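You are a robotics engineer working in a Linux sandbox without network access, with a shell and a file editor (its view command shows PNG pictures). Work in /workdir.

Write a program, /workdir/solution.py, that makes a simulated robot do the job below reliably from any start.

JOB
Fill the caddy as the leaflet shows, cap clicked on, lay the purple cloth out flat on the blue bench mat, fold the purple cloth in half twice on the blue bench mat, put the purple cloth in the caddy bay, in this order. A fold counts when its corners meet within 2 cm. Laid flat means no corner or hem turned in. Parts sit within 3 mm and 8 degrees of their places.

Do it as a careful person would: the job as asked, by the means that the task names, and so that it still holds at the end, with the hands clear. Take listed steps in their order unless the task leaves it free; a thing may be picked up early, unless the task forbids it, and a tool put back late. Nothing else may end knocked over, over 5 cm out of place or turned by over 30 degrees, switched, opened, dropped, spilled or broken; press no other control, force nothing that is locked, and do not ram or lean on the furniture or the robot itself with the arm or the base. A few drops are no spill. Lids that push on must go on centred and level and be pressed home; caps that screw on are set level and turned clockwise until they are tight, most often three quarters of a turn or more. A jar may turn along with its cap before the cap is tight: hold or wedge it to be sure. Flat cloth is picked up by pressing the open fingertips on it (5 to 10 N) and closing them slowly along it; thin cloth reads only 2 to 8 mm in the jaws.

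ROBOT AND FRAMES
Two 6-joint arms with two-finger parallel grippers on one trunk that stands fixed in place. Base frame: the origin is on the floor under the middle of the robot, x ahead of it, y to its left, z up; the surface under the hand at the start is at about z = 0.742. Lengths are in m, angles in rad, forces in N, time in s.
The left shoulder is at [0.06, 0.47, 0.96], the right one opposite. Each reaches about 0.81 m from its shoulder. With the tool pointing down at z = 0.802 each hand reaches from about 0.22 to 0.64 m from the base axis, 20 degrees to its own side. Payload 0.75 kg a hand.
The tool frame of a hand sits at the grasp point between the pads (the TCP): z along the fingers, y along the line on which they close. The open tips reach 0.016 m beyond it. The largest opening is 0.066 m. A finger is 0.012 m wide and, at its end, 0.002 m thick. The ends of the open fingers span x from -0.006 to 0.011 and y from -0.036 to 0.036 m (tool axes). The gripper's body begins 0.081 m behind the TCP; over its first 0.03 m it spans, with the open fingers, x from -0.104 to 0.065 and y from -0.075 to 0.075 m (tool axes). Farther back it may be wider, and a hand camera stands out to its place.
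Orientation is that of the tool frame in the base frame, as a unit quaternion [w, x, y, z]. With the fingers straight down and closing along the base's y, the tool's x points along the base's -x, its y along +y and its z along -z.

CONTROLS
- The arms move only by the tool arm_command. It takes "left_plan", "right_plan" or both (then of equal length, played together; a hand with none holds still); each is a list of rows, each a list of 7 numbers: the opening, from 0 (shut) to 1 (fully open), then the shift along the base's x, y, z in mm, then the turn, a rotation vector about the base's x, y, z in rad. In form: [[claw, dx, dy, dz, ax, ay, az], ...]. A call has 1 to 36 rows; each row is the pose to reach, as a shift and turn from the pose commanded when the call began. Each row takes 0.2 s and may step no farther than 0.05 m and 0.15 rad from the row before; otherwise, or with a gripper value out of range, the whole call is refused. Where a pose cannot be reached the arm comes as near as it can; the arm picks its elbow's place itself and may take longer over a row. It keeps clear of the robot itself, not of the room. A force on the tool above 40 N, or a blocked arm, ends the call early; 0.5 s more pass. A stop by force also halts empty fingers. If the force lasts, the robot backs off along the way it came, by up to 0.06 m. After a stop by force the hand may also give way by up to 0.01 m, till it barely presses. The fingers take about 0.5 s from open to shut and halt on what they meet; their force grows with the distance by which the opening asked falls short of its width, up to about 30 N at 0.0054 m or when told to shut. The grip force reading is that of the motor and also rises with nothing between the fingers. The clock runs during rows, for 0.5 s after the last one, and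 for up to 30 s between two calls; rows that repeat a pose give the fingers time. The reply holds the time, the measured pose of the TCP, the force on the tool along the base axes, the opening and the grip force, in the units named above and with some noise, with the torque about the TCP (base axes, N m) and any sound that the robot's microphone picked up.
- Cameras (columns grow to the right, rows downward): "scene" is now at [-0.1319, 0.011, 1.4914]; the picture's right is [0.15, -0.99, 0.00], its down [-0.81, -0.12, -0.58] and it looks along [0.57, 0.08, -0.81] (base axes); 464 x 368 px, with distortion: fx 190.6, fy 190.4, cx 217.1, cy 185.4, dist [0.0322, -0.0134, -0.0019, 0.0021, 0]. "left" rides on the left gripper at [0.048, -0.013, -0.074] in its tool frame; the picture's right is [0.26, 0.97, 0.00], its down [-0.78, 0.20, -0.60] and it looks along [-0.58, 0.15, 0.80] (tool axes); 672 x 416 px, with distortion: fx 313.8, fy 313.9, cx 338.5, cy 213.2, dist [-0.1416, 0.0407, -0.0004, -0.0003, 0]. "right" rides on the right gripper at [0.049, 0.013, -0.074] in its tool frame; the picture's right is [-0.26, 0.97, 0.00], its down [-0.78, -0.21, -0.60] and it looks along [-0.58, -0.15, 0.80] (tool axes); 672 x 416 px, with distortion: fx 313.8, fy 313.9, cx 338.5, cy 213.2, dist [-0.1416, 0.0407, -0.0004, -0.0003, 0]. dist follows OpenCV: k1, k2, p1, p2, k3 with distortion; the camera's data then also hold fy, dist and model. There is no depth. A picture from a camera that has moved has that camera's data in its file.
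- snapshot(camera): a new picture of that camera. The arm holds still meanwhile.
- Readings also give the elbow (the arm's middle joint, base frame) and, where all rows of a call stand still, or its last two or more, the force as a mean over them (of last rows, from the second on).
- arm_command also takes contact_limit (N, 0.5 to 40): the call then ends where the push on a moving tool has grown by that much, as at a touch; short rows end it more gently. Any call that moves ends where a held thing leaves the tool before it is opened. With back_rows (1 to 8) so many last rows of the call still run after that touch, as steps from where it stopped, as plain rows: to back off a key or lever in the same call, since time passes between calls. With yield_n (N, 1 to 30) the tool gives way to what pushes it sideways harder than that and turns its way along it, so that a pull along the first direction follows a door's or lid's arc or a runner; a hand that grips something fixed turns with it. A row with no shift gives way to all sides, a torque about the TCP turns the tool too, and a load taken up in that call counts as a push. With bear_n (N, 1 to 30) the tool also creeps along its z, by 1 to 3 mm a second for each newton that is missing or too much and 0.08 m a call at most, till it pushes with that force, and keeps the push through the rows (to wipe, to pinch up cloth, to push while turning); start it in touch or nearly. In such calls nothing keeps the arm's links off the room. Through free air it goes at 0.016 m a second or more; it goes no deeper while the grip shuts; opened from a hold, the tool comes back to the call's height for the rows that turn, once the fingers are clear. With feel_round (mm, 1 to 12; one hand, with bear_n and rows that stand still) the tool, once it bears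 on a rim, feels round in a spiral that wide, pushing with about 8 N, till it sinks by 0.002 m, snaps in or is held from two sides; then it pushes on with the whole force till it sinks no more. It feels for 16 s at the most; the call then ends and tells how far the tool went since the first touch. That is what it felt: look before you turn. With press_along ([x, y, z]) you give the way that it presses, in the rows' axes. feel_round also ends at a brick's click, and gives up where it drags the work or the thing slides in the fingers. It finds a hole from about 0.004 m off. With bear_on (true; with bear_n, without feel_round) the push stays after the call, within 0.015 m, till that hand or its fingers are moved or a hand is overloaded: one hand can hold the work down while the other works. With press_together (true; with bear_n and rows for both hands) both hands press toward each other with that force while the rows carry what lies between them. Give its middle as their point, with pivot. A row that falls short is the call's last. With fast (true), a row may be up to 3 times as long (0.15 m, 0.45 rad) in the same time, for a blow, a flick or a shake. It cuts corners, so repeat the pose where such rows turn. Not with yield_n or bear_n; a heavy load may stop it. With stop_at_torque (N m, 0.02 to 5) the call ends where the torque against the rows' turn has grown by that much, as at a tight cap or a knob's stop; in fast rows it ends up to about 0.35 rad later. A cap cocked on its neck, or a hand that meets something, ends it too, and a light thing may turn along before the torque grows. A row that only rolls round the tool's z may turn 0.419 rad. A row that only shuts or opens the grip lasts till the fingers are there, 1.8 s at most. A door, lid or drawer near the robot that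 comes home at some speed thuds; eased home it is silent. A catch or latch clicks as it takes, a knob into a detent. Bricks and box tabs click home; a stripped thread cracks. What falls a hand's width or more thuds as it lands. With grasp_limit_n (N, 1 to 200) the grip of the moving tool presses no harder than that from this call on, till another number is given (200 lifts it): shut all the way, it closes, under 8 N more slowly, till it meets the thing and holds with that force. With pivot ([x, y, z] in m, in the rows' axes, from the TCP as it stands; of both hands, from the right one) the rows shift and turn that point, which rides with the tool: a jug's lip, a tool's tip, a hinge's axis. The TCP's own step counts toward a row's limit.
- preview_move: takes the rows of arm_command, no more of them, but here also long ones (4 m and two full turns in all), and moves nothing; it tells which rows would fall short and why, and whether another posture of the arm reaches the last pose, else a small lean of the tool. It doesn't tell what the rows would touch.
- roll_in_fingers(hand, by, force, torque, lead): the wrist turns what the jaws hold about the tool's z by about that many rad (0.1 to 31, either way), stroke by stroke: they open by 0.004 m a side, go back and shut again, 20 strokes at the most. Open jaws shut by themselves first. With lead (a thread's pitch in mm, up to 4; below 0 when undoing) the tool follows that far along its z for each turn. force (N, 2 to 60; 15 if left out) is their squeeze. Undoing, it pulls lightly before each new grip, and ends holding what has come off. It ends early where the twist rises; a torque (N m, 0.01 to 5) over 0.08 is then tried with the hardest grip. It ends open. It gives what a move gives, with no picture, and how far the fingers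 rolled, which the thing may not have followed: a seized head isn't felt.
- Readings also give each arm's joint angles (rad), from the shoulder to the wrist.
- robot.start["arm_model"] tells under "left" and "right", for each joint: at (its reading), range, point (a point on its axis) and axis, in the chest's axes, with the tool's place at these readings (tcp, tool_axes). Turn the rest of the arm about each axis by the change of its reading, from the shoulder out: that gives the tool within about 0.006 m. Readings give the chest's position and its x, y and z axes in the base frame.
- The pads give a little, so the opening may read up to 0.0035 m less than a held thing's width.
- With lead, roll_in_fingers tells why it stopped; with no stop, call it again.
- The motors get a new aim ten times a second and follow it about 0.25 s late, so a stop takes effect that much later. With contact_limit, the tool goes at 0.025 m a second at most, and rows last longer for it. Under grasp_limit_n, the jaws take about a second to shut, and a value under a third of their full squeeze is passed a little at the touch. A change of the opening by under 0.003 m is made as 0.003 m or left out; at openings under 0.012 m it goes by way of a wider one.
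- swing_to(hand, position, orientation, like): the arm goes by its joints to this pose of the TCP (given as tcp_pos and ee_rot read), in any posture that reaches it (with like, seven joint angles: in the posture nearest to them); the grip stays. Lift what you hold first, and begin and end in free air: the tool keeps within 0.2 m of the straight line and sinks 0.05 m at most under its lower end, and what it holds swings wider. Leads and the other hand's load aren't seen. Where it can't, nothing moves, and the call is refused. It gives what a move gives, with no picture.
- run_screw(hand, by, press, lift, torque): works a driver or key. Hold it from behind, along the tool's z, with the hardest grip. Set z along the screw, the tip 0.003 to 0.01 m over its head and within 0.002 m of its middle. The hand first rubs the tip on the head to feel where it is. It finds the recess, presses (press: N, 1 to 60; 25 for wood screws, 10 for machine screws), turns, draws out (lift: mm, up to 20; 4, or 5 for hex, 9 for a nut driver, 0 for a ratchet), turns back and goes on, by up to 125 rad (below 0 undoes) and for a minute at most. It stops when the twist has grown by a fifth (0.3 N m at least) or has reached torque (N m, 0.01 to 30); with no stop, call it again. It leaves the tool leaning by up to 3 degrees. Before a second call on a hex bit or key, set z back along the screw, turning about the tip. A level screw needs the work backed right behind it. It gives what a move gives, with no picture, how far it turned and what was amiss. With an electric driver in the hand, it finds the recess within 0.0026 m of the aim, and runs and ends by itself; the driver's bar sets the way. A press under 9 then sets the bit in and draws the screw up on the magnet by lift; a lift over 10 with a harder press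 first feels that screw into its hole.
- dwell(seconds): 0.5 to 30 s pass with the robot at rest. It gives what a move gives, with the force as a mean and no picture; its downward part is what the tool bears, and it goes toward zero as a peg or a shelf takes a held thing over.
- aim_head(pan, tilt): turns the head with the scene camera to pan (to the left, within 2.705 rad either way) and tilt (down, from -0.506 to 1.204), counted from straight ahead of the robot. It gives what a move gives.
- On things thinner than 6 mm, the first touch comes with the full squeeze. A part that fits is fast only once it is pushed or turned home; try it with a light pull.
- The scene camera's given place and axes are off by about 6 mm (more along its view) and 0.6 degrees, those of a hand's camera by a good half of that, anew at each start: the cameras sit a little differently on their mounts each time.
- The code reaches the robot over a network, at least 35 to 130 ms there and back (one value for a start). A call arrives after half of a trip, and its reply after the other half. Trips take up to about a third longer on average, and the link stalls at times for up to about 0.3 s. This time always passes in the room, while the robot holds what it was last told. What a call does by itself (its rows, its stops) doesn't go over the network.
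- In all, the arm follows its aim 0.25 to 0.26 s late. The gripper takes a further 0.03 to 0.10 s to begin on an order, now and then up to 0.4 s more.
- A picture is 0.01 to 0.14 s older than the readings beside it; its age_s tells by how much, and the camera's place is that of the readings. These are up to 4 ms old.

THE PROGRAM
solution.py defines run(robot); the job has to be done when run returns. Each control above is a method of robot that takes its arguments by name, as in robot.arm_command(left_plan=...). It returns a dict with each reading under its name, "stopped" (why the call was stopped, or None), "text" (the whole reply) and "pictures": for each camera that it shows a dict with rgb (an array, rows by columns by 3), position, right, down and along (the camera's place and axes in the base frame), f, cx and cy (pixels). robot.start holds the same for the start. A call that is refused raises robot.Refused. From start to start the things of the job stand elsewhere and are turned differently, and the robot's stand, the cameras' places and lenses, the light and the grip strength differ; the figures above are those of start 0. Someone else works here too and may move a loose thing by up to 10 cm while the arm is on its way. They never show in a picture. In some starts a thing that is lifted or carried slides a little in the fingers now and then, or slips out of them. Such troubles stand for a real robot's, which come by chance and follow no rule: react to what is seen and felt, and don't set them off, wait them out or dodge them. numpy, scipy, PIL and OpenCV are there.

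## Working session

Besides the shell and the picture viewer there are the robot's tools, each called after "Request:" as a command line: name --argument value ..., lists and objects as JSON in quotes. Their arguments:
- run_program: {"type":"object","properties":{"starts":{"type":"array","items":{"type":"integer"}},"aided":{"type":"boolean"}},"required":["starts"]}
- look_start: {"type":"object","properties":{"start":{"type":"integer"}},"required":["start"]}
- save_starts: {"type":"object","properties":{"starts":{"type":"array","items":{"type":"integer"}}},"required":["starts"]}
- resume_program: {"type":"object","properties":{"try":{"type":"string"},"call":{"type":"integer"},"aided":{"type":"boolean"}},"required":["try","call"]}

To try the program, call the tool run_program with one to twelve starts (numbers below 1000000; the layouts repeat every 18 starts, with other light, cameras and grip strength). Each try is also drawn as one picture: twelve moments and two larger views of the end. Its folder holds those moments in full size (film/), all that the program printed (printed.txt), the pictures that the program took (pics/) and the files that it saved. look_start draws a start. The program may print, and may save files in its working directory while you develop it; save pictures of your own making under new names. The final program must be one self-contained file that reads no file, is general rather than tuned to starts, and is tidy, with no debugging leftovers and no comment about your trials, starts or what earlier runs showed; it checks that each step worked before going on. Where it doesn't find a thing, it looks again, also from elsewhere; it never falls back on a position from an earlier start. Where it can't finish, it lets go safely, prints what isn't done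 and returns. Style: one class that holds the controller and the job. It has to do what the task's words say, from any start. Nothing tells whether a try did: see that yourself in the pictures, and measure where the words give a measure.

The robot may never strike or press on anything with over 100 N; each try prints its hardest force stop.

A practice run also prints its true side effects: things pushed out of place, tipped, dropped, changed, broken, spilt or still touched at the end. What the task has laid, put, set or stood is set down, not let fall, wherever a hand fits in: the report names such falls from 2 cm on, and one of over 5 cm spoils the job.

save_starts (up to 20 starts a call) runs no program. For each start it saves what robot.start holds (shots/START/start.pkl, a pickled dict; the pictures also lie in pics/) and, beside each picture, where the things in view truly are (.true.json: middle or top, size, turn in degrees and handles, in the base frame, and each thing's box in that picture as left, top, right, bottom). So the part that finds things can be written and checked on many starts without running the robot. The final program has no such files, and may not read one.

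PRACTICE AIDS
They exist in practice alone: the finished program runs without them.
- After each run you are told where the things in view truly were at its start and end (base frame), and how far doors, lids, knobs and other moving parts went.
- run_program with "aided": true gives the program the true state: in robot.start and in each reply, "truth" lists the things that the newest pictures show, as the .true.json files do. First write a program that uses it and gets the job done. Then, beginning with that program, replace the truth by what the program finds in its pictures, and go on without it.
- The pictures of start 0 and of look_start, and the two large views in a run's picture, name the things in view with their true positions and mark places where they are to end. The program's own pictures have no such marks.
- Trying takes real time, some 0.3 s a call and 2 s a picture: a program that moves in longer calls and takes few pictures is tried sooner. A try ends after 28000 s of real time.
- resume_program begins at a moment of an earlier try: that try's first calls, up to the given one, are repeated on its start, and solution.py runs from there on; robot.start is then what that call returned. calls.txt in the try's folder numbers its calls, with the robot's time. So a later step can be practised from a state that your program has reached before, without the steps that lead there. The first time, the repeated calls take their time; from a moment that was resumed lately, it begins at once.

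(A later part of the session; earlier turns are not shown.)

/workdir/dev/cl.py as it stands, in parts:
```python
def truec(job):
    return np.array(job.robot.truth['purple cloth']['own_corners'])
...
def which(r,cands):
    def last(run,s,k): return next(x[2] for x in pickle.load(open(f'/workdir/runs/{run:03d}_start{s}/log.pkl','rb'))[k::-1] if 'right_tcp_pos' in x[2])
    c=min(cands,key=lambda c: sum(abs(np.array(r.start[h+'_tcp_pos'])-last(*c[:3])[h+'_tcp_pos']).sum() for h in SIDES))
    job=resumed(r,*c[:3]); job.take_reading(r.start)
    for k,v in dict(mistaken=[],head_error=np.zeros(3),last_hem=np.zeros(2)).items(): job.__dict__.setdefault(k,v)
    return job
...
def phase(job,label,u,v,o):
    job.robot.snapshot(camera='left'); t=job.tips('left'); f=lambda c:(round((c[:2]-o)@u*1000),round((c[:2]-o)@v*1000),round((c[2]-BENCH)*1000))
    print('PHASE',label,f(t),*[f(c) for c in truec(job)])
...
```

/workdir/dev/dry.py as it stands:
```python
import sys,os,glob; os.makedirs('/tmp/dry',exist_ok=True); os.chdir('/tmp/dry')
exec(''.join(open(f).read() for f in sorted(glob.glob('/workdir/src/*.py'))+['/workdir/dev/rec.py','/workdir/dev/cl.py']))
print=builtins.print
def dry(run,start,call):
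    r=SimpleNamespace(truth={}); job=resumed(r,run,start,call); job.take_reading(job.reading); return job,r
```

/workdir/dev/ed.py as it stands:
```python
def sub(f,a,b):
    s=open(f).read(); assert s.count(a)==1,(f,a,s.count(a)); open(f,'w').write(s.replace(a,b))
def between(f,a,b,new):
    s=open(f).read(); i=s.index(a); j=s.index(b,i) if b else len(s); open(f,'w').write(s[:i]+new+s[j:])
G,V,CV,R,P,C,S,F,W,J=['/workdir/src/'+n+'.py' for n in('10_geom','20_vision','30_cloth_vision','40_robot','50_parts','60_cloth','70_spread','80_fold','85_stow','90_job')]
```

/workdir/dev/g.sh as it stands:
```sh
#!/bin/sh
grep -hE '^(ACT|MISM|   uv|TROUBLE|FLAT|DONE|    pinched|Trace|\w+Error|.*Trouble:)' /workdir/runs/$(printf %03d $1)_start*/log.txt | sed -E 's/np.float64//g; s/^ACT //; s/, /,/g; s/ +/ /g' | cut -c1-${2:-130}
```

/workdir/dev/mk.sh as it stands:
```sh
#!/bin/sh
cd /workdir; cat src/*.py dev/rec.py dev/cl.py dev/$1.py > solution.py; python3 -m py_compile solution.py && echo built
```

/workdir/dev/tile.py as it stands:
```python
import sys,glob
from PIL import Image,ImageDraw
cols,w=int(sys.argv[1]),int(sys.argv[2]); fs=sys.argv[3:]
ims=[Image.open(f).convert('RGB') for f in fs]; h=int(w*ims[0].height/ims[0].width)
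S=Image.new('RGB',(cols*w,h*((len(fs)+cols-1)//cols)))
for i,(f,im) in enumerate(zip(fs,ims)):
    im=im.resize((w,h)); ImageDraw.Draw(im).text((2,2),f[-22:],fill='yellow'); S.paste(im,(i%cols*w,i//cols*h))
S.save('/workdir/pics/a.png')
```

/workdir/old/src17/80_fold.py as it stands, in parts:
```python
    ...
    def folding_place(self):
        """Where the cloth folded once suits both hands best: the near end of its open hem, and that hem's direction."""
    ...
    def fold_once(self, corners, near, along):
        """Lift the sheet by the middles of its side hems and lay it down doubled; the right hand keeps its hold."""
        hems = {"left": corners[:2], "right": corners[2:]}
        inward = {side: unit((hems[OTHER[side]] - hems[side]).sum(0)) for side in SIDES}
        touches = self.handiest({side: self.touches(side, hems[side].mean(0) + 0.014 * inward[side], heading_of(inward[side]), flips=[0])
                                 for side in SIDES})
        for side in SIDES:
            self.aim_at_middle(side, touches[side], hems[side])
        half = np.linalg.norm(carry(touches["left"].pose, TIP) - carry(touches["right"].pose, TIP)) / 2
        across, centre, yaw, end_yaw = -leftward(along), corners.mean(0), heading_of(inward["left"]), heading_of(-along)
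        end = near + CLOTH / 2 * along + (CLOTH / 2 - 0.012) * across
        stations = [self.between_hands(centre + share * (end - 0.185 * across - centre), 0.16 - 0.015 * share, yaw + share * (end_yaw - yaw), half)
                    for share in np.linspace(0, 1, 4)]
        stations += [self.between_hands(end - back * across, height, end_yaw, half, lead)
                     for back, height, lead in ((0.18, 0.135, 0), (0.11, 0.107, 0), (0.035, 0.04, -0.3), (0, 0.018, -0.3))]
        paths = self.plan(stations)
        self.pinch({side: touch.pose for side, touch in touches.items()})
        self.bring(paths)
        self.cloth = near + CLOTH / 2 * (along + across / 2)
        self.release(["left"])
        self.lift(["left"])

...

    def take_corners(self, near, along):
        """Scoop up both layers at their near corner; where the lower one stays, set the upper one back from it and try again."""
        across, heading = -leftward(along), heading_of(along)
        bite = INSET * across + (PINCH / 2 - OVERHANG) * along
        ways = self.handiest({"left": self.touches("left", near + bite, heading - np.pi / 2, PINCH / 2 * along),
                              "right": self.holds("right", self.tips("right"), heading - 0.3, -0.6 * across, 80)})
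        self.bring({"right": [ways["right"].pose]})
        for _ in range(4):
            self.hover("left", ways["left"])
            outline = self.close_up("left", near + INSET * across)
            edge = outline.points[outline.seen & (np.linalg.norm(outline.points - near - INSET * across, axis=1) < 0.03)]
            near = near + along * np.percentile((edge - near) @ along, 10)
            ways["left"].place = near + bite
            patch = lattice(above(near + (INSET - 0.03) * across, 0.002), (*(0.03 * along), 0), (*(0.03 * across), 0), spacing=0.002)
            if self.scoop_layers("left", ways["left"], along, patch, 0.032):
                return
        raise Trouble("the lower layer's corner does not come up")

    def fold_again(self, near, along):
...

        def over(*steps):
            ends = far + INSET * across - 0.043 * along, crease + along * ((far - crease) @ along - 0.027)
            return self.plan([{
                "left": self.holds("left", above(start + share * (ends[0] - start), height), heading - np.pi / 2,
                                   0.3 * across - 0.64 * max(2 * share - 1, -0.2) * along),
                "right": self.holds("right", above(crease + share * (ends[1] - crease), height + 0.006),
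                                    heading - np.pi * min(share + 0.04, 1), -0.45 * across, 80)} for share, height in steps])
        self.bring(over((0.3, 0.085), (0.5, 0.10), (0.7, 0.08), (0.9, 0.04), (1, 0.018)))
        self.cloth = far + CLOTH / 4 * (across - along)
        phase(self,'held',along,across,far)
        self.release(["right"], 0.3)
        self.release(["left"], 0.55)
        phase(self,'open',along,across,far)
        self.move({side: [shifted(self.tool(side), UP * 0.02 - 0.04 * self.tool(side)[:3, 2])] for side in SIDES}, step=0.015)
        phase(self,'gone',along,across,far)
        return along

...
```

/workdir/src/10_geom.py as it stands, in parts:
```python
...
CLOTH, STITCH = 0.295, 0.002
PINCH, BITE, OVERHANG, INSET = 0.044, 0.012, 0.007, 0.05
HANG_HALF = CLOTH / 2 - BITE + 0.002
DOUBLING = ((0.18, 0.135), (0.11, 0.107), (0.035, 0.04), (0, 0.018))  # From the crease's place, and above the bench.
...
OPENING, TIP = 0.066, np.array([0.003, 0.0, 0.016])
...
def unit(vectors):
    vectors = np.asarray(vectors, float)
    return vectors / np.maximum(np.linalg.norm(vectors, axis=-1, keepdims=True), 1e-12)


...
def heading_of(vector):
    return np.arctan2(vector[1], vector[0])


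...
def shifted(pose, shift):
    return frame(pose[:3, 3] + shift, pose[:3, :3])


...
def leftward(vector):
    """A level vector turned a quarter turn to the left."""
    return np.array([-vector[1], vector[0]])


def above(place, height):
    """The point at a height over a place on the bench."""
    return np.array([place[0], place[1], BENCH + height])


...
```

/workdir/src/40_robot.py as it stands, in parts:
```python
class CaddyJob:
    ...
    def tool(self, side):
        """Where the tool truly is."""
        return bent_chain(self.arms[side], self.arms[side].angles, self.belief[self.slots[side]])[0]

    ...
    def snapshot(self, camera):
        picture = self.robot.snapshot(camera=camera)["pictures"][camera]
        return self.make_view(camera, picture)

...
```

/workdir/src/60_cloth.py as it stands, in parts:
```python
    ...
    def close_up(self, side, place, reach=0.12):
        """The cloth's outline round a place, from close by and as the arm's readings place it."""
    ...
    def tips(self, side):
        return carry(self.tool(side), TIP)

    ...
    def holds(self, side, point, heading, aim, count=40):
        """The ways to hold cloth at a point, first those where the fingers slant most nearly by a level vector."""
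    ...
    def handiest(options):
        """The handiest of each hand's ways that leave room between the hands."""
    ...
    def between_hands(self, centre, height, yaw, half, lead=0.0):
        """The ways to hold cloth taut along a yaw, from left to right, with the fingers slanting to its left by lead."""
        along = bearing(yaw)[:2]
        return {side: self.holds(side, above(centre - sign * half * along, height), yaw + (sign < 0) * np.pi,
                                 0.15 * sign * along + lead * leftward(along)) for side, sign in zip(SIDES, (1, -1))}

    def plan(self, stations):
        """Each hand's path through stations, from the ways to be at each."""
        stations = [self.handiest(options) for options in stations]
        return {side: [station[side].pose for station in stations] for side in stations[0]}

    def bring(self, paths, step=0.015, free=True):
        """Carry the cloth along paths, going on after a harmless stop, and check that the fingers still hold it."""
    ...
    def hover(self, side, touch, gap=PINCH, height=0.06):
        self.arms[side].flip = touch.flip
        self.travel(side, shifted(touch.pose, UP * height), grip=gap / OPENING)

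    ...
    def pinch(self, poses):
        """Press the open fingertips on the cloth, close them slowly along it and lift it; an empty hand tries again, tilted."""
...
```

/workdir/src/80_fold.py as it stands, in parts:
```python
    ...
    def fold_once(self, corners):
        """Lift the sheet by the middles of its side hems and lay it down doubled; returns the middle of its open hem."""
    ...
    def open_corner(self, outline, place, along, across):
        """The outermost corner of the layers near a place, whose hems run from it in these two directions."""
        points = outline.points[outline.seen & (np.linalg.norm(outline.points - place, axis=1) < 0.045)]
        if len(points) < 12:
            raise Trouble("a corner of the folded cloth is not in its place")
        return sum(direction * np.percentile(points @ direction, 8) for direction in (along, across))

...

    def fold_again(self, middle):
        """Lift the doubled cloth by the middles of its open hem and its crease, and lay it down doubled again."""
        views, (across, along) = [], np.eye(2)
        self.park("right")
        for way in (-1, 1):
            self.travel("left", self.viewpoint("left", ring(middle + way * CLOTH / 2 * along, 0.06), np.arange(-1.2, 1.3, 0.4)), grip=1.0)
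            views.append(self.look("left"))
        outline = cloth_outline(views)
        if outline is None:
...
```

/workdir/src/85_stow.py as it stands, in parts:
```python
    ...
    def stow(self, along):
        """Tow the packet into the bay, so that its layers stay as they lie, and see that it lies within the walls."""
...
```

```bash
cd /workdir; for s in 469 471 473 476 477; do echo == $s; grep -E "^PHASE|stayed|MISM|uv|ACT hand|DONE" runs/128_start$s/log.txt | cut -c1-200; done; for s in 469 471 473; do grep -n "PHASE gone" -A12 runs/128_start$s/log.txt | grep VIEWS; done
```

```text
== 469
DONE flat [297. 291. 296. 299.] [1. 3. 1. 1.] 0.99
MISMATCH half 0.304 0.132 0.53 [3, 4, 297, 298, 299, 299] z [3, 6, 3, 1]
PHASE half (-305, -6, 170) (-6, 0, 3) (-303, 1, 6) (-303, 2, 3) (-4, 3, 1)
ACT stayed 0.0 0.56 0.0027 [[235, 62, -45], [-20, 37, 10], [-7, 21, 2], [245, 54, -46]]
PHASE held (-30, 50, 17) (-14, -4, 2) (-41, 16, 42) (-36, 35, 31) (-6, 4, 1)
PHASE open (-30, 50, 18) (-9, 0, 4) (-16, 2, 37) (-19, 3, 20) (-6, 4, 1)
PHASE gone (-4, 38, 66) (-10, 1, 2) (5, -2, 17) (-16, 1, 13) (-6, 4, 1)
MISMATCH packet [5, 13, 16, 20, 21, 22] z [2, 17, 13, 1]
   uv [(-19, 8, 2), (-4, 6, 17), (-25, 9, 13), (-15, 11, 1)]
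MISMATCH stowed 0.013 0.27 [2, 15, 17, 20, 20, 20] z [6, 21, 18, 5]
   uv [(-32, 72, 6), (-32, 85, 21), (-39, 67, 18), (-30, 73, 5)]
MISMATCH end [2, 15, 17, 20, 20, 20] z [6, 21, 18, 5]
== 471
DONE flat [297. 298. 294. 297.] [2. 3. 7. 2.] 1.0
MISMATCH half 0.302 0.132 0.53 [7, 8, 298, 298, 299, 299] z [3, 8, 1, 1]
PHASE half (-258, -24, 170) (0, 7, 3) (-298, 0, 8) (-298, 3, 1) (1, 14, 1)
ACT stayed 0.0 0.63 0.0028 [[239, 51, -42], [4, 25, 37], [-16, 27, 13], [242, 41, -44]]
PHASE held (-32, 50, 21) (-2, 4, 3) (-7, 30, 49) (-36, 33, 47) (0, 13, 1)
PHASE open (-32, 50, 21) (-1, 5, 4) (2, 9, 24) (-26, 5, 32) (0, 13, 1)
PHASE gone (-8, 40, 69) (-1, 5, 3) (5, 6, 4) (-13, -1, 15) (0, 13, 1)
MISMATCH packet [6, 8, 10, 18, 23, 24] z [3, 4, 15, 1]
   uv [(-8, 7, 3), (-2, 7, 4), (-21, 1, 15), (-7, 15, 1)]
MISMATCH stowed 0.012 0.28 [3, 6, 8, 40, 42, 44] z [7, 8, 9, 5]
   uv [(-37, 82, 7), (-37, 85, 8), (-69, 57, 9), (-31, 81, 5)]
MISMATCH end [3, 6, 8, 40, 42, 44] z [7, 8, 9, 5]
== 473
DONE flat [296. 291. 294. 295.] [1. 1. 3. 1.] 0.99
MISMATCH half 0.301 0.132 0.52 [8, 9, 291, 292, 298, 300] z [2, 3, 1, 1]
PHASE half (-268, -38, 177) (6, 4, 2) (-285, 4, 3) (-293, 5, 1) (5, 13, 1)
ACT stayed 0.0 0.85 0.0044 [[250, 52, -38], [-12, 38, 5], [-10, 43, -4], [253, 41, -40]]
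PHASE held (-32, 51, 23) (2, 1, 3) (-39, 15, 43) (-43, 9, 37) (4, 13, 1)
PHASE open (-32, 51, 23) (2, 1, 2) (-18, 0, 33) (-29, -1, 28) (5, 13, 1)
PHASE gone (-8, 38, 72) (4, 7, 1) (11, 2, 10) (-12, 1, 25) (5, 13, 1)
MISMATCH packet [6, 12, 15, 27, 29, 32] z [1, 10, 25, 1]
   uv [(-9, 5, 1), (-3, 1, 10), (-25, 0, 25), (-8, 12, 1)]
MISMATCH stowed -0.013 0.26 [4, 11, 14, 32, 38, 39] z [6, 17, 28, 5]
   uv [(-65, 81, 6), (-68, 81, 17), (-73, 51, 28), (-61, 80, 5)]
MISMATCH end [4, 11, 14, 32, 38, 39] z [6, 17, 28, 5]
== 476
DONE flat [296. 297. 290. 298.] [1. 1. 1. 2.] 0.99
MISMATCH half 0.302 0.134 0.52 [3, 5, 296, 296, 299, 300] z [3, 5, 2, 1]
PHASE half (-246, -8, 177) (-3, -2, 3) (-299, -2, 5) (-304, -1, 2) (-4, 0, 1)
ACT stayed 0.7 0.49 0.0106 [[241, 56, -43], [-19, 44, 10], [-56, 46, -44], [240, 53, -45]]
ACT stayed 0.0 0.47 0.0045 [[235, 57, -42], [-17, 41, 5], [-18, 41, -3], [234, 54, -44]]
PHASE held (-31, 53, 24) (-5, -3, 3) (-39, 12, 42) (-42, 8, 38) (-5, 0, 1)
PHASE open (-32, 52, 22) (-2, 0, 2) (-22, 1, 35) (-31, -3, 28) (-5, 0, 1)
PHASE gone (-10, 41, 70) (-2, 0, 3) (4, -2, 14) (-21, -5, 23) (-5, 0, 1)
MISMATCH packet [3, 13, 16, 26, 27, 27] z [3, 14, 23, 1]
   uv [(-14, 3, 3), (-8, 1, 14), (-32, -3, 23), (-17, 2, 1)]
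== 477
DONE flat [297. 298. 297. 298.] [1. 3. 1. 2.] 1.0
MISMATCH half 0.304 0.131 0.54 [6, 9, 297, 299, 300, 301] z [1, 4, 1, 1]
PHASE half (-311, -19, 171) (3, 3, 1) (-296, 2, 4) (-298, 6, 1) (2, 11, 1)
ACT stayed 0.03 0.49 0.0044 [[250, 59, -42], [-18, 38, 0], [-15, 40, -7], [251, 49, -42]]
413-VIEWS 227,229 area 0.27 true 0.27 seen 1.0
418-VIEWS 230,232 area 0.27 true 0.26 seen 1.0
398-VIEWS 222,224 area 0.28 true 0.27 seen 1.0
```

```bash
cd /workdir; for f in e44 e64 e65; do echo "== $f"; cut -c1-230 dev/$f.py; done; for d in runs/*; do if grep -q "def trial" $d/solution.py 2>/dev/null; then echo $d; grep -E "^(ACT|TRIAL|RES)" $d/log.txt | cut -c1-170 | head -12; fi; done 2>/dev/null | head -70
```

```text
== e44
def trial(job,r,along,p,final,inset=0.016,**k):
    across=-leftward(along); C=truec(job)[[1,2],:2]; near=along*(C@along).min()+across*(C@across).min(); opening=p+0.007
    pre=[round(1000*(C[1]-C[0])@d) for d in (along,across)]; z=((truec(job)[[1,2],2]-BENCH)*1000).round().astype(int).tolist()
    T=job.touches('left',near+inset*across+(opening/2-0.007)*along,heading_of(along)-np.pi/2,opening/2*along,opening,[0])[0]
    job.arms['left'].flip=0; job.go('left',shifted(T.pose,UP*0.035),grip=opening/OPENING)
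    tr=scoop2(job,'left',T,along,final,**k); g=lambda: (round(job.gap('left')*1000,1),round(job.reading['left_finger_force']))
    a=g(),rel(job,'left',(1,2),along); low=job.tool('left')
    job.go('left',shifted(low,UP*0.025+np.r_[along,0]*0.005),shifted(low,UP*0.06+np.r_[along,0]*0.025),step=0.015); r.snapshot(camera='left')
    print('ACT',round(p*1000),round(final*1000),k,'pre',pre,z,'pin',tr,*a,'up',g(),rel(job,'left',(1,2),along))
    job.go('left',shifted(low,UP*0.012-np.r_[along,0]*0.008),step=0.02)
    job.go('left',shifted(low,UP*0.007-np.r_[along,0]*(opening/2+0.008)),grip=opening/OPENING,step=0.008); job.lift(['left'],0.04)
def main(r):
    job=resumed(r,67,55,104); near,along=job.folding_place(); across=-leftward(along); job.take_reading(r.start)
    crease=job.tips('right'); job.bring({'right':[job.holds('right',crease,heading_of(along),0.2*along-0.5*across)[0].pose]})
    job.hover('left',job.touches('left',near+0.016*across,heading_of(along)-np.pi/2,flips=[0])[0])
    for p,f in TRIALS: trial(job,r,along,p/1000,f/1000)
TRIALS=[(32,5),(46,5),(32,0),(46,0),(59,5),(59,0),(39,5),(32,5),(46,5)]
== e64
def main(r):
    job=self=which(r,[(109,20,33),(101,19,165),(101,29,181)]); job.spent=[]
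    near,along=job.folding_place()
    global SHIFT
    heading,bay=take(job,along),self.bay()
    start, middle, (ahead, aside) = self.tips("right")[:2], bay[:2, 3], bay[:2, :2].T
    yaw=heading_of(ahead)
    def see(label,yaw): job.snapshot('right'); hand_uv(job,label,yaw)
    see('held',heading)
    for group in WAY(self,start,middle,ahead,aside,heading,yaw):
        self.bring(self.plan([{"right": ways} for ways in group]))
        see('at %s'%((self.tips('right')-above(middle,0))*1000).round(),heading_of(-self.tool('right')[:2,0]))
    self.cloth=middle
    self.release(["right"], 0.3)
    self.go("right", shifted(self.tool("right"), UP * 0.03 - 0.06 * self.tool("right")[:3, 2]), step=0.015)
    self.travel('right',self.viewpoint('right',ring(middle,0.1),(0,))); self.snapshot('right')
    mism(self,'stowed'); uv(self,ahead,aside,middle)
def take(self,along):
    gap=0.038
    corners = self.find_packet(along); mism(self,'packet')
    along = unit(corners[3] - corners[2])
    middle, inward, heading = corners[2:].mean(0) + SHIFT * along, leftward(along), heading_of(along)
    touch = self.handiest({"right": self.touches("right", middle + (gap / 2 - OVERHANG) * inward, heading, gap / 2 * inward, gap, [0])})["right"]
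    print('ACT lean',touch.lean)
    self.park("left"); self.hover("right", touch, gap)
    touch.place = touch.place + (self.edge_near("right", middle) - middle) @ inward * inward
    self.scoop("right", touch, inward)
    return heading
SHIFT=0.02
def WAY(self,start,middle,ahead,aside,heading,yaw):
    yaw=yaw-0.25; end=middle+0.026*ahead-0.056*aside; back=leftward(bearing(yaw)[:2])
    entry=end+0.115*back
    yield [self.holds("right", above(start + share * (entry - start), h), heading + share * (yaw - heading), np.zeros(2)) for share,h in ((0,0.12),(0.1,0.2),(0.5,0.2),(1,0.2))]
    yield [self.holds("right", above(end+short * back, height), yaw, trail * back) for short, height, trail in ((0.112,0.155,0.1),(0.09,0.128,0.25),(0.058,0.096,0.4),(0.025,0.058,0.5),(0.007,0.033,0.5),(0,0.02,0.45))]
== e65
def main(r):
    job=self=which(r,[(118,2,133)]); job.spent=[]
    near,along=job.folding_place()
    corners = self.find_packet(along); mism(self,'packet')
    gap=0.038
    middle, inward = corners[1:3].mean(0), leftward(unit(corners[2] - corners[1]))
    heading=heading_of(inward)-np.pi/2; normal=inward
    for skew in (0,-0.15,-0.3,-0.45,-0.6,-0.75):
        inward=leftward(bearing(heading+skew)[:2])
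        ways=self.touches("right", middle + (gap / 2 - OVERHANG) * inward, heading+skew, gap / 2 * inward, gap, [0])
        print('ACT skew',skew,[round(w.lean,1) for w in ways])
        if ways: break
    touch=ways[0]; heading+=skew
    print('ACT lean',touch.lean)
    self.park("left"); self.hover("right", touch, gap)
    touch.place = touch.place + (self.edge_near("right", middle) - middle) @ normal * normal
    self.scoop("right", touch, inward)
    bay=self.bay(); ahead,aside=bay[:2,:2].T; middle=bay[:2,3]; yaw=heading_of(ahead)
    def see(label): job.snapshot('scene'); mism(self,label); hand_uv(job,label,heading_of(-self.tool('right')[:2,0]))
    start=self.tips('right')[:2]; tail=start+0.12*normal
    stops=np.array([start,middle+0.19*aside-0.012*ahead,middle-0.062*aside])
    way=np.vstack([np.linspace(a,b,int(np.linalg.norm(b-a)/0.03)+2)[1:] for a,b in zip(stops,stops[1:])])
    st=[]
    for p in way:
        back=unit(tail-p); tail=p+0.12*back; v=(p-middle)@aside
        h=np.interp(v,(-0.062,-0.03,0.03,0.08,0.125,0.2),(0.024,0.035,0.055,0.072,0.072,0.028))
        st.append({"right":self.holds("right",above(p,h),heading_of(back)-np.pi/2+skew,0.4*back)})
    n=len(st)
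    for g in (st[:3],st[3:n-9],st[n-9:n-5],st[n-5:]):
        self.bring(self.plan(g)); job.snapshot("scene"); mism(self,'at %s'%((self.tips('right')-above(middle,0))*1000).round()); hand_uv(job,'',heading_of(-self.tool('right')[:2,0])-skew)
    self.cloth=middle
    self.release(["right"], 0.3)
    self.go("right", shifted(self.tool("right"), UP * 0.03 - 0.06 * self.tool("right")[:3, 2]), step=0.015)
    self.find_cloth()
    mism(self,'stowed'); uv(self,ahead,aside,middle)
runs/011_start11
TRIAL 0.03 7 8
TRIAL 0.036 7 8
TRIAL 0.036 10 8
runs/012_start11
TRIAL 0.036 7 8 -0.025
TRIAL 0.036 7 8 -0.05
TRIAL 0.06 8 13 -0.025
runs/071_start55
ACT 32 5 {} pre [0, -1] [2, 4] pin [0, -3, -4, -4] (9.6, 16) [[-2, 11, -2], [-2, 10, -1]] up (4.6, 0) [[-31, 10, -27], [-38, 9, -28]]
ACT 46 5 {} pre [-7, 1] [2, 1] pin [-3, -6, -8, 4, 3, 8] (5.0, 0) [[-18, 15, -2], [-11, 15, -1]] up (5.0, 0) [[-51, 11, -36], [-46, 4, -32]]
ACT 32 0 {} pre [-15, 24] [2, 7] pin [-3, -6, -6, -4] (2.6, 10) [[-17, 16, -1], [-13, 7, -2]] up (2.6, 10) [[-35, 12, -39], [-11, 8, -11]]
ACT 46 0 {} pre [-3, 4] [2, 2] pin [-1, -3, 3, 0, -3, -10] (2.6, 18) [[-30, 16, 0], [-12, 13, -1]] up (2.6, 18) [[-44, 14, -37], [-9, 12, -11]]
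ACT 59 5 {} pre [27, 6] [2, 3] pin [-4, -7, -4, 2, 3, 3, 3, 2] (7.3, 9) [[-6, 10, -2], [-1, 5, 1]] up (5.3, 2) [[-6, 2, -11], [0, -1, 3]]
ACT 59 0 {} pre [-18, -8] [1, 1] pin [1, -4, -5, -6, -5, 0, -1, 0] (6.3, 8) [[-1, -10, 11], [-4, -9, 9]] up (4.0, 24) [[-7, -16, 4], [-6, -12, -9]]
ACT 39 5 {} pre [-1, -2] [1, 1] pin [-4, -4, -6, 0, -1, -2] (5.6, 2) [[-22, 14, -1], [-32, 24, -1]] up (5.9, 3) [[-21, -4, -49], [-38, 25, -41]]
ACT 32 5 {} pre [-29, -33] [1, 1] pin [-2, -1, -1, -7, -5] (5.0, 0) [[5, -13, -4], [-18, 24, -3]] up (5.3, 0) [[-20, -14, -52], [-48, 26, -52]]
ACT 46 5 {} pre [-33, -38] [1, 2] pin [-2, -3, -4, -2, -1, -1] (5.0, 1) [[-5, -18, -2], [-39, 32, -2]] up (5.0, 2) [[-20, -18, -44], [-27, 16, -38]]
```

```bash
cd /workdir; cp src/80_fold.py old/80_fold_middle.py; diff old/src17/90_job.py src/90_job.py; cp old/src17/80_fold.py old/src17/90_job.py src/; python3 - <<'E'
exec(open('/workdir/dev/ed.py').read())
sub(F,'''        stations += [self.between_hands(end - back * across, height, end_yaw, half, lead)
                     for back, height, lead in ((0.18, 0.135, 0), (0.11, 0.107, 0), (0.035, 0.04, -0.3), (0, 0.018, -0.3))]
''','''        stations += [self.between_hands(end - back * across, height, end_yaw, half, -0.3 * (height < 0.05)) for back, height in DOUBLING]
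''')
between(F,"    def take_corners(self, near, along):","    def fold_again(self",'''    def take_corners(self, near, along):
        """Squeeze both layers up from either side of their near corner."""
        across, heading = -leftward(along), heading_of(along)
        inward = unit(along + across)
        touches = self.touches("left", near + STRADDLE * inward, heading_of(inward), gap=OPENING, flips=[1])
        for touch in touches:
            touch.cost += 2 * abs(touch.lean - 0.4)
        ways = self.handiest({"left": touches, "right": self.holds("right", self.tips("right"), heading - 0.3, -0.6 * across, 80)})
        self.bring({"right": [ways["right"].pose]})
        self.hover("left", ways["left"], OPENING)
        corner = self.open_corner(self.close_up("left", near), near, along, across)
        print('ACT lean',ways['left'].lean,(corner-near)*1000)
        self.pinch({"left": shifted(ways["left"].pose, (*(corner - near), 0))})
        phase(self,'pinched',along,across,corner)
        self.bring({"left": [shifted(self.tool("left"), (*(0.025 * along), 0.025))]})
        phase(self,'raised',along,across,corner)

''')
sub(F,"far + INSET * across - 0.043 * along,","far + SHORT * (across - along),")
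sub(F,'''heading - np.pi / 2,
                                   0.3 * across - 0.64 * max(2 * share - 1, -0.2) * along),''','''heading + (share - 0.5) * np.pi / 2,
                                   0.3 * across * (1 - share) + 0.55 * share * (across - along)),''')
sub(F,"        self.bring(over((0.3, 0.085), (0.5, 0.10), (0.7, 0.08), (0.9, 0.04), (1, 0.018)))\n","        paths = over((0.3, 0.085), (0.5, 0.10), (0.7, 0.08), (0.9, 0.04), (1, 0.018))\n        print('ACT dirs',[(float((p[:2,2]@along).round(2)),float((p[:2,2]@across).round(2))) for p in paths['left']])\n        self.bring(paths)\n")
sub(G,"HANG_HALF =","STRADDLE, SHORT = 0.02, 0.034\nHANG_HALF =")
E
cat > dev/e66.py <<'E'
def main(r):
    job=self=which(r,[(118,2,95)]); job.spent=[]
    job.robot.snapshot(camera='left')
    C=truec(job)[:,:2]; c=C.mean(0); corners=C[np.argsort((np.arctan2(*(C-c).T[::-1]))%(2*np.pi))]
    near,along=job.folding_place()
    job.fold_once(corners,near,along)
    along=job.fold_again(near,along)
    job.stow(along)
E
cat > /tmp/t1.py <<'E'
exec(open('/workdir/dev/dry.py').read())
for run,st,k in ((118,2,95),(128,469,150),(128,471,150),(128,473,150)):
    self,r=dry(run,st,k)
    near,along=self.folding_place(); across=-leftward(along); heading=heading_of(along); inward=unit(along+across)
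    for flip in (0,1):
        T=self.touches("left", near + STRADDLE * inward, heading_of(inward), gap=OPENING, flips=[flip])
        print(near,along,flip,[round(float(t.lean),1) for t in T])
        self.arms['left'].flip=flip; self.arms['right'].flip=0
        far=near+CLOTH*along; crease=near+0.132*across+0.014*along; start=near+0.014*across+0.04*along
        ends = far + SHORT * (across - along), crease + along * ((far - crease) @ along - 0.027)
        try:
            P=self.plan([{"left": self.holds("left", above(start + share * (ends[0] - start), height), heading + (share - 0.5) * np.pi / 2, 0.3 * across * (1 - share) + 0.55 * share * (across - along)),
                "right": self.holds("right", above(crease + share * (ends[1] - crease), height + 0.006), heading - np.pi * min(share + 0.04, 1), -0.45 * across, 80)} for share, height in ((0.3, 0.085), (0.5, 0.10), (0.7, 0.08), (0.9, 0.04), (1, 0.018))])
            print([(float((p[:2,2]@along).round(2)),float((p[:2,2]@across).round(2))) for p in P['left']])
        except Trouble as e: print(e)
E
python3 /tmp/t1.py
```

```text
10,12c10
<                 near, along = self.folding_place()
<                 self.fold_once(corners, near, along)
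<                 return self.stow(self.fold_again(near, along))
---
>                 return self.stow(self.fold_again(self.fold_once(corners)))
[ 0.26 -0.08] [0.6442 0.7648] 0 [0.1, 0.2, 0.3, 0.4]
[(-0.12, 0.37), (-0.3, 0.37), (-0.38, 0.39), (-0.54, 0.48), (-0.51, 0.51)]
[ 0.26 -0.08] [0.6442 0.7648] 1 []
[(-0.12, 0.37), (-0.3, 0.37), (-0.38, 0.39), (-0.54, 0.48), (-0.55, 0.55)]
[0.25  0.005] [0.8674 0.4976] 0 [0.1, -0.0, 0.2, -0.1, -0.2, -0.3, -0.4, 0.3]
[(-0.12, 0.37), (-0.3, 0.37), (-0.38, 0.39), (-0.54, 0.48), (-0.51, 0.51)]
[0.25  0.005] [0.8674 0.4976] 1 [-0.2, -0.3, -0.4, -0.5]
[(-0.12, 0.37), (-0.3, 0.37), (-0.38, 0.39), (-0.54, 0.48), (-0.55, 0.55)]
[ 0.26 -0.07] [0.7174 0.6967] 0 [0.1, -0.0, 0.2, 0.3, 0.4, 0.5]
[(-0.12, 0.37), (-0.3, 0.37), (-0.38, 0.39), (-0.54, 0.48), (-0.51, 0.51)]
[ 0.26 -0.07] [0.7174 0.6967] 1 []
[(-0.12, 0.37), (-0.3, 0.37), (-0.38, 0.39), (-0.54, 0.48), (-0.55, 0.55)]
[ 0.25  -0.095] [0.7513 0.66  ] 0 [0.3]
[(-0.12, 0.37), (-0.3, 0.37), (-0.38, 0.39), (-0.54, 0.48), (-0.51, 0.51)]
[ 0.25  -0.095] [0.7513 0.66  ] 1 []
[(-0.12, 0.37), (-0.3, 0.37), (-0.38, 0.39), (-0.54, 0.48), (-0.55, 0.55)]
```

```bash
cd /workdir; sed -i 's/gap=OPENING, flips=\[1\])/gap=OPENING, flips=[0])/' src/80_fold.py; sh dev/mk.sh e66
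```

```text
built
```

Request:
resume_program --try "118_start2" --call 95 --aided true

```text
start 2: the program ran to its end; ended at 408 s after 64 calls; force stops 0; side effects: none; picture: runs/132_start2/film.png
truly, at the start (base frame, m): screen cleaner bottle middle [0.667, -0.368, 0.791], turned 75.0 degrees; swab tube middle [0.611, -0.435, 0.784], turned -158.0 degrees; dust brush middle [0.513, -0.465, 0.793], turned -114.0 degrees; spray cap middle [0.558, -0.4, 0.756], turned -14.0 degrees; purple cloth middle [0.383, 0.35, 0.755], its own corners [[0.433, 0.407, 0.746], [0.349, 0.379, 0.741], [0.28, 0.267, 0.741], [0.485, 0.322, 0.741]], 26% lying open; blue bench mat top [0.455, -0.15, 0.742], turned -90.0 degrees; caddy bay top [0.301, -0.335, 0.746], turned -90.0 degrees; cleaning caddy middle [0.335, -0.335, 0.757], turned -90.0 degrees; leaflet middle [0.657, -0.084, 0.875], turned -105.0 degrees
truly, at the end (base frame, m): screen cleaner bottle middle [0.667, -0.368, 0.791], turned 75.0 degrees; swab tube middle [0.611, -0.435, 0.784], turned -158.0 degrees; dust brush middle [0.513, -0.465, 0.793], turned -114.0 degrees; spray cap middle [0.558, -0.4, 0.756], turned -14.0 degrees; purple cloth middle [0.31, -0.34, 0.751], its own corners [[0.247, -0.263, 0.748], [0.259, -0.253, 0.754], [0.236, -0.279, 0.747], [0.253, -0.263, 0.747]], 27% lying open; blue bench mat top [0.455, -0.15, 0.742], turned -90.0 degrees; caddy bay top [0.301, -0.335, 0.746], turned -90.0 degrees; cleaning caddy middle [0.335, -0.335, 0.757], turned -90.0 degrees; red scrap tray middle [0.38, 0.57, 0.754], turned -90.0 degrees; grey bumper middle [0.313, 0.795, 0.771], turned -90.0 degrees; phone bezel middle [0.38, 0.795, 0.77], turned -90.0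 degrees; cracked display middle [0.38, 0.795, 0.768], turned -90.0 degrees; rugged phone body middle [0.38, 0.795, 0.763], turned -90.0 degrees; orange bumper middle [0.446, 0.795, 0.771], turned -90.0 degrees
```

```bash
cd /workdir; grep -E "^PHASE|stayed|pinched|MISM|dirs|Trouble|lean| uv" runs/132_start2/log.txt | sed 's/np.float64//g' | cut -c1-260; cd runs/132_start2/pics; python3 /workdir/dev/tile.py 4 400 $(ls *.png | tail -n +5 | head -12)
```

```text
    pinched [0.0024, 0.0026]
MISMATCH half 0.303 0.134 0.53 [7, 18, 293, 295, 295, 298] z [3, 20, 17, 1]
PHASE half (-243, -3, 181) (0, -2, 3) (-295, 2, 20) (-296, 18, 17) (-2, 4, 1)
ACT lean 0.2999999999999998 [ 2.3245 -1.5179]
    pinched [0.0029]
PHASE pinched (12, 18, 27) (281, -19, 2) (6, 12, 40) (10, 12, 40) (286, -8, 1)
PHASE raised (36, 22, 54) (279, -20, 2) (32, 15, 69) (34, 15, 67) (284, -10, 1)
ACT dirs [(-0.12, 0.37), (-0.3, 0.37), (-0.38, 0.39), (-0.54, 0.48), (-0.51, 0.51)]
PHASE held (-37, 31, 25) (-23, -17, 2) (-28, 20, 40) (-33, 24, 41) (-19, -7, 1)
PHASE open (-36, 29, 22) (-21, -16, 2) (-7, -7, 11) (-18, -5, 12) (-19, -7, 1)
PHASE gone (-18, 11, 72) (-20, -15, 2) (-6, -6, 11) (-17, -4, 12) (-19, -7, 1)
MISMATCH packet [8, 11, 12, 16, 16, 19] z [2, 11, 12, 1]
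   uv [(-16, -2, 2), (-2, 7, 11), (-12, 10, 12), (-14, 6, 1)]
    pinched scoop 0.0037
MISMATCH stowed 0.002 0.27 [6, 14, 17, 19, 23, 35] z [6, 12, 5, 5]
   uv [(-53, 74, 6), (-41, 84, 12), (-64, 58, 5), (-47, 74, 5)]
```

View /workdir/pics/a.png

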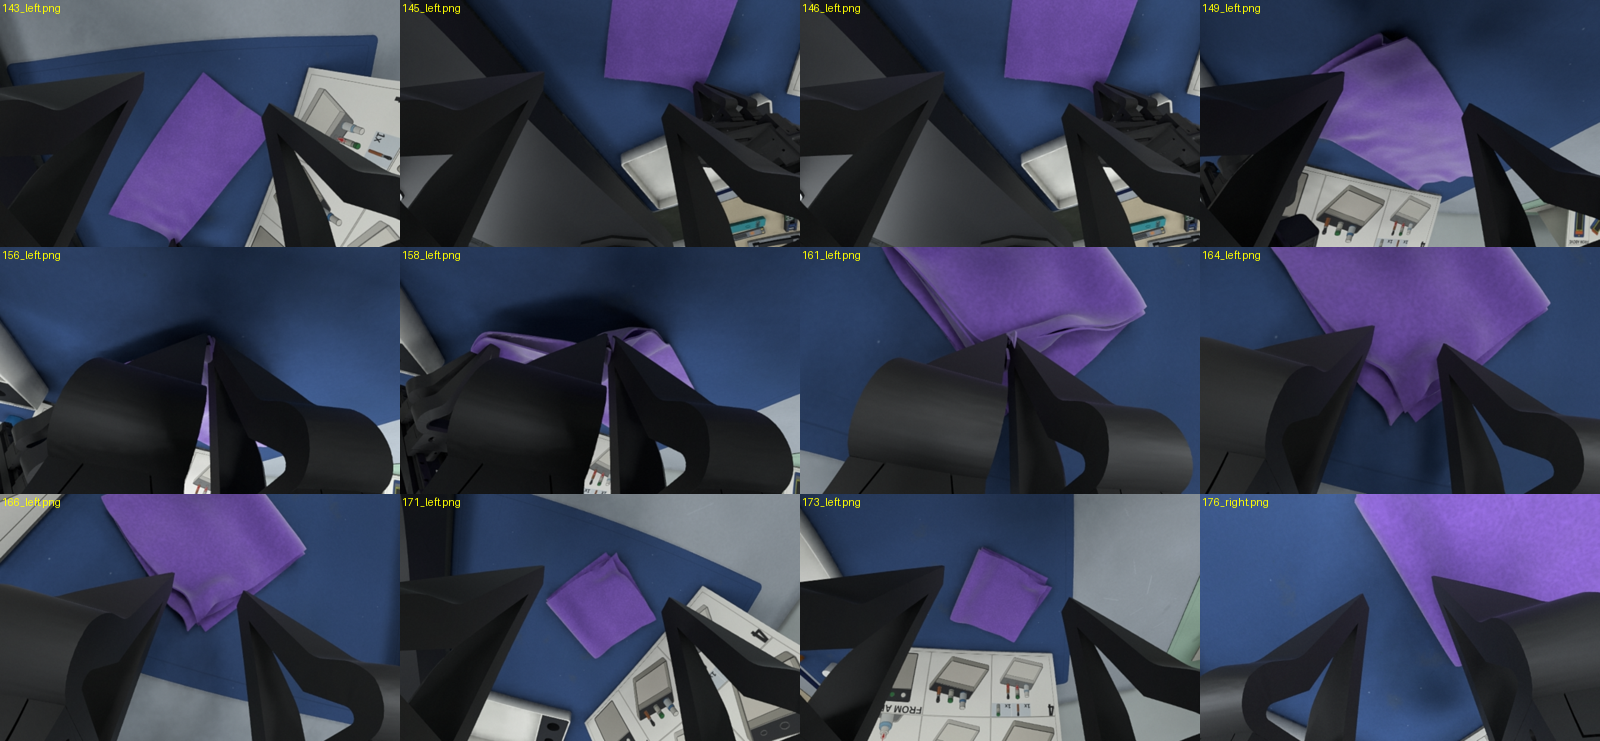

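```bash
cd /workdir; sed -n '/MISMATCH packet/,$p' runs/132_start2/log.txt | cut -c1-200; cd runs/132_start2/pics; python3 /workdir/dev/tile.py 2 672 $(ls *.png | tail -n 4)
```

```text
MISMATCH packet [8, 11, 12, 16, 16, 19] z [2, 11, 12, 1]
   uv [(-16, -2, 2), (-2, 7, 11), (-12, 10, 12), (-14, 6, 1)]
ACT packet [156. 154. 158. 149.] [13.  5.  2.  0.]
  #45 t=360.3 arm_command l n=19 p=[0.2941, 0.4752, 1.0232] F=[3.2, -0.1, 1.8] gap=0.066 gf=0.1  w=8.5 
  #46 t=365.8 arm_command r n=23 p=[0.4101, -0.0122, 0.8051] F=[-3.5, -4.2, 1.1] gap=0.0374 gf=0.1  w=4.0 
  #47 snapshot {'camera': 'right'}
    look [-0.  0. -0. -0.  0. -0. -0. -0. -0. -0. -0. -0.] 0 1 caddy 0.83
  #48 t=367.8 arm_command r n=4 p=[0.4126, -0.0053, 0.7799] F=[4.4, 5.1, -2.5] gap=0.0374 gf=0.1  w=1.1 
  #49 t=370.0 arm_command r n=7 p=[0.4135, -0.0058, 0.7589] F=[-0.1, 0.1, 5.0] gap=0.0372 gf=0.1  w=4.8 
     down [array([ 0.5,  1.1, -3. ])]
  #50 t=371.5 arm_command r n=4 p=[0.4137, -0.0057, 0.7586] F=[-3.2, -3.3, 9.1] gap=0.037 gf=0.1 {'bear_n': 7, 'press_along': [0, 0, -1]} w=3.8 
  #51 t=372.7 arm_command r n=3 p=[0.4135, -0.006, 0.7587] F=[-3.4, -3.6, 8.8] gap=0.0372 gf=0.0 {'bear_n': 7, 'press_along': [0, 0, -1]} w=3.6 
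  #52 t=374.1 arm_command r n=4 p=[0.4217, 0.0015, 0.7588] F=[-6.8, -7.3, 10.1] gap=0.0297 gf=0.0 {'bear_n': 7, 'press_along': [0, 0, -1]} w=4.6 
     pin 6.9 0.0297
  #53 t=376.3 arm_command r n=4 p=[0.4232, 0.0024, 0.7594] F=[0.3, 1.5, 5.7] gap=0.0207 gf=0.8 {'bear_n': 7, 'press_along': [0, 0, -1]} w=7.2 
     pin 4.3 0.0207
  #54 t=377.7 arm_command r n=4 p=[0.424, 0.0019, 0.7595] F=[-3.4, -3.2, 7.3] gap=0.0147 gf=4.9 {'bear_n': 7, 'press_along': [0, 0, -1]} w=5.0 
     pin 1.7 0.0147
  #55 t=379.1 arm_command r n=4 p=[0.4304, 0.0023, 0.7596] F=[-5.9, -7.0, 9.9] gap=0.004 gf=33.6 {'bear_n': 7, 'press_along': [0, 0, -1]} w=5.3 
     pin 1.6 0.004
  #56 t=380.5 arm_command r n=4 p=[0.4369, 0.0079, 0.7873] F=[-3.8, -4.2, -0.3] gap=0.0037 gf=32.9  w=5.2 
    pinched scoop 0.0037
  #57 t=389.1 arm_command r n=36 p=[0.2963, -0.37, 0.7964] F=[-0.2, 0.6, 1.2] gap=0.0037 gf=32.8  w=36.4 
  #58 t=390.5 arm_command r n=4 p=[0.2971, -0.3982, 0.7845] F=[-2.1, 1.0, 1.2] gap=0.0037 gf=33.0  w=6.5 
  #59 t=396.9 arm_command r n=4 p=[0.2982, -0.3989, 0.7846] F=[-0.1, 0.7, 1.6] gap=0.0194 gf=0.2  w=20.5 
  #60 t=399.2 arm_command r n=8 p=[0.2985, -0.4228, 0.8711] F=[-1.0, 0.3, -3.6] gap=0.0194 gf=0.0  w=5.1 
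  #61 t=403.2 arm_command r n=15 p=[0.2632, -0.2987, 0.9837] F=[-1.1, -1.5, -1.5] gap=0.0658 gf=0.1  w=2.5 
  #62 snapshot {'camera': 'right'}
    look [-0.1 -1.  -0.7 -2.9 -0.2  2.4 -0.1  0.1 -0.2 -0.1  0.2 -0.6] 210 274 caddy 0.83
  #63 t=407.8 arm_command r n=14 p=[0.3122, -0.3144, 1.0421] F=[-1.9, -1.7, -1.2] gap=0.0658 gf=0.0  w=3.6 
  #64 snapshot {'camera': 'right'}
    look [-0.5 -1.   0.1 -1.9 -2.2  0.4 -0.3 -0.1 -0.5 -0.4 -0.  -0.7] 196 262 caddy 0.81
VIEWS 62,64 area 0.27 true 0.27 seen 1.0
MISMATCH stowed 0.002 0.27 [6, 14, 17, 19, 23, 35] z [6, 12, 5, 5]
   uv [(-53, 74, 6), (-41, 84, 12), (-64, 58, 5), (-47, 74, 5)]
```

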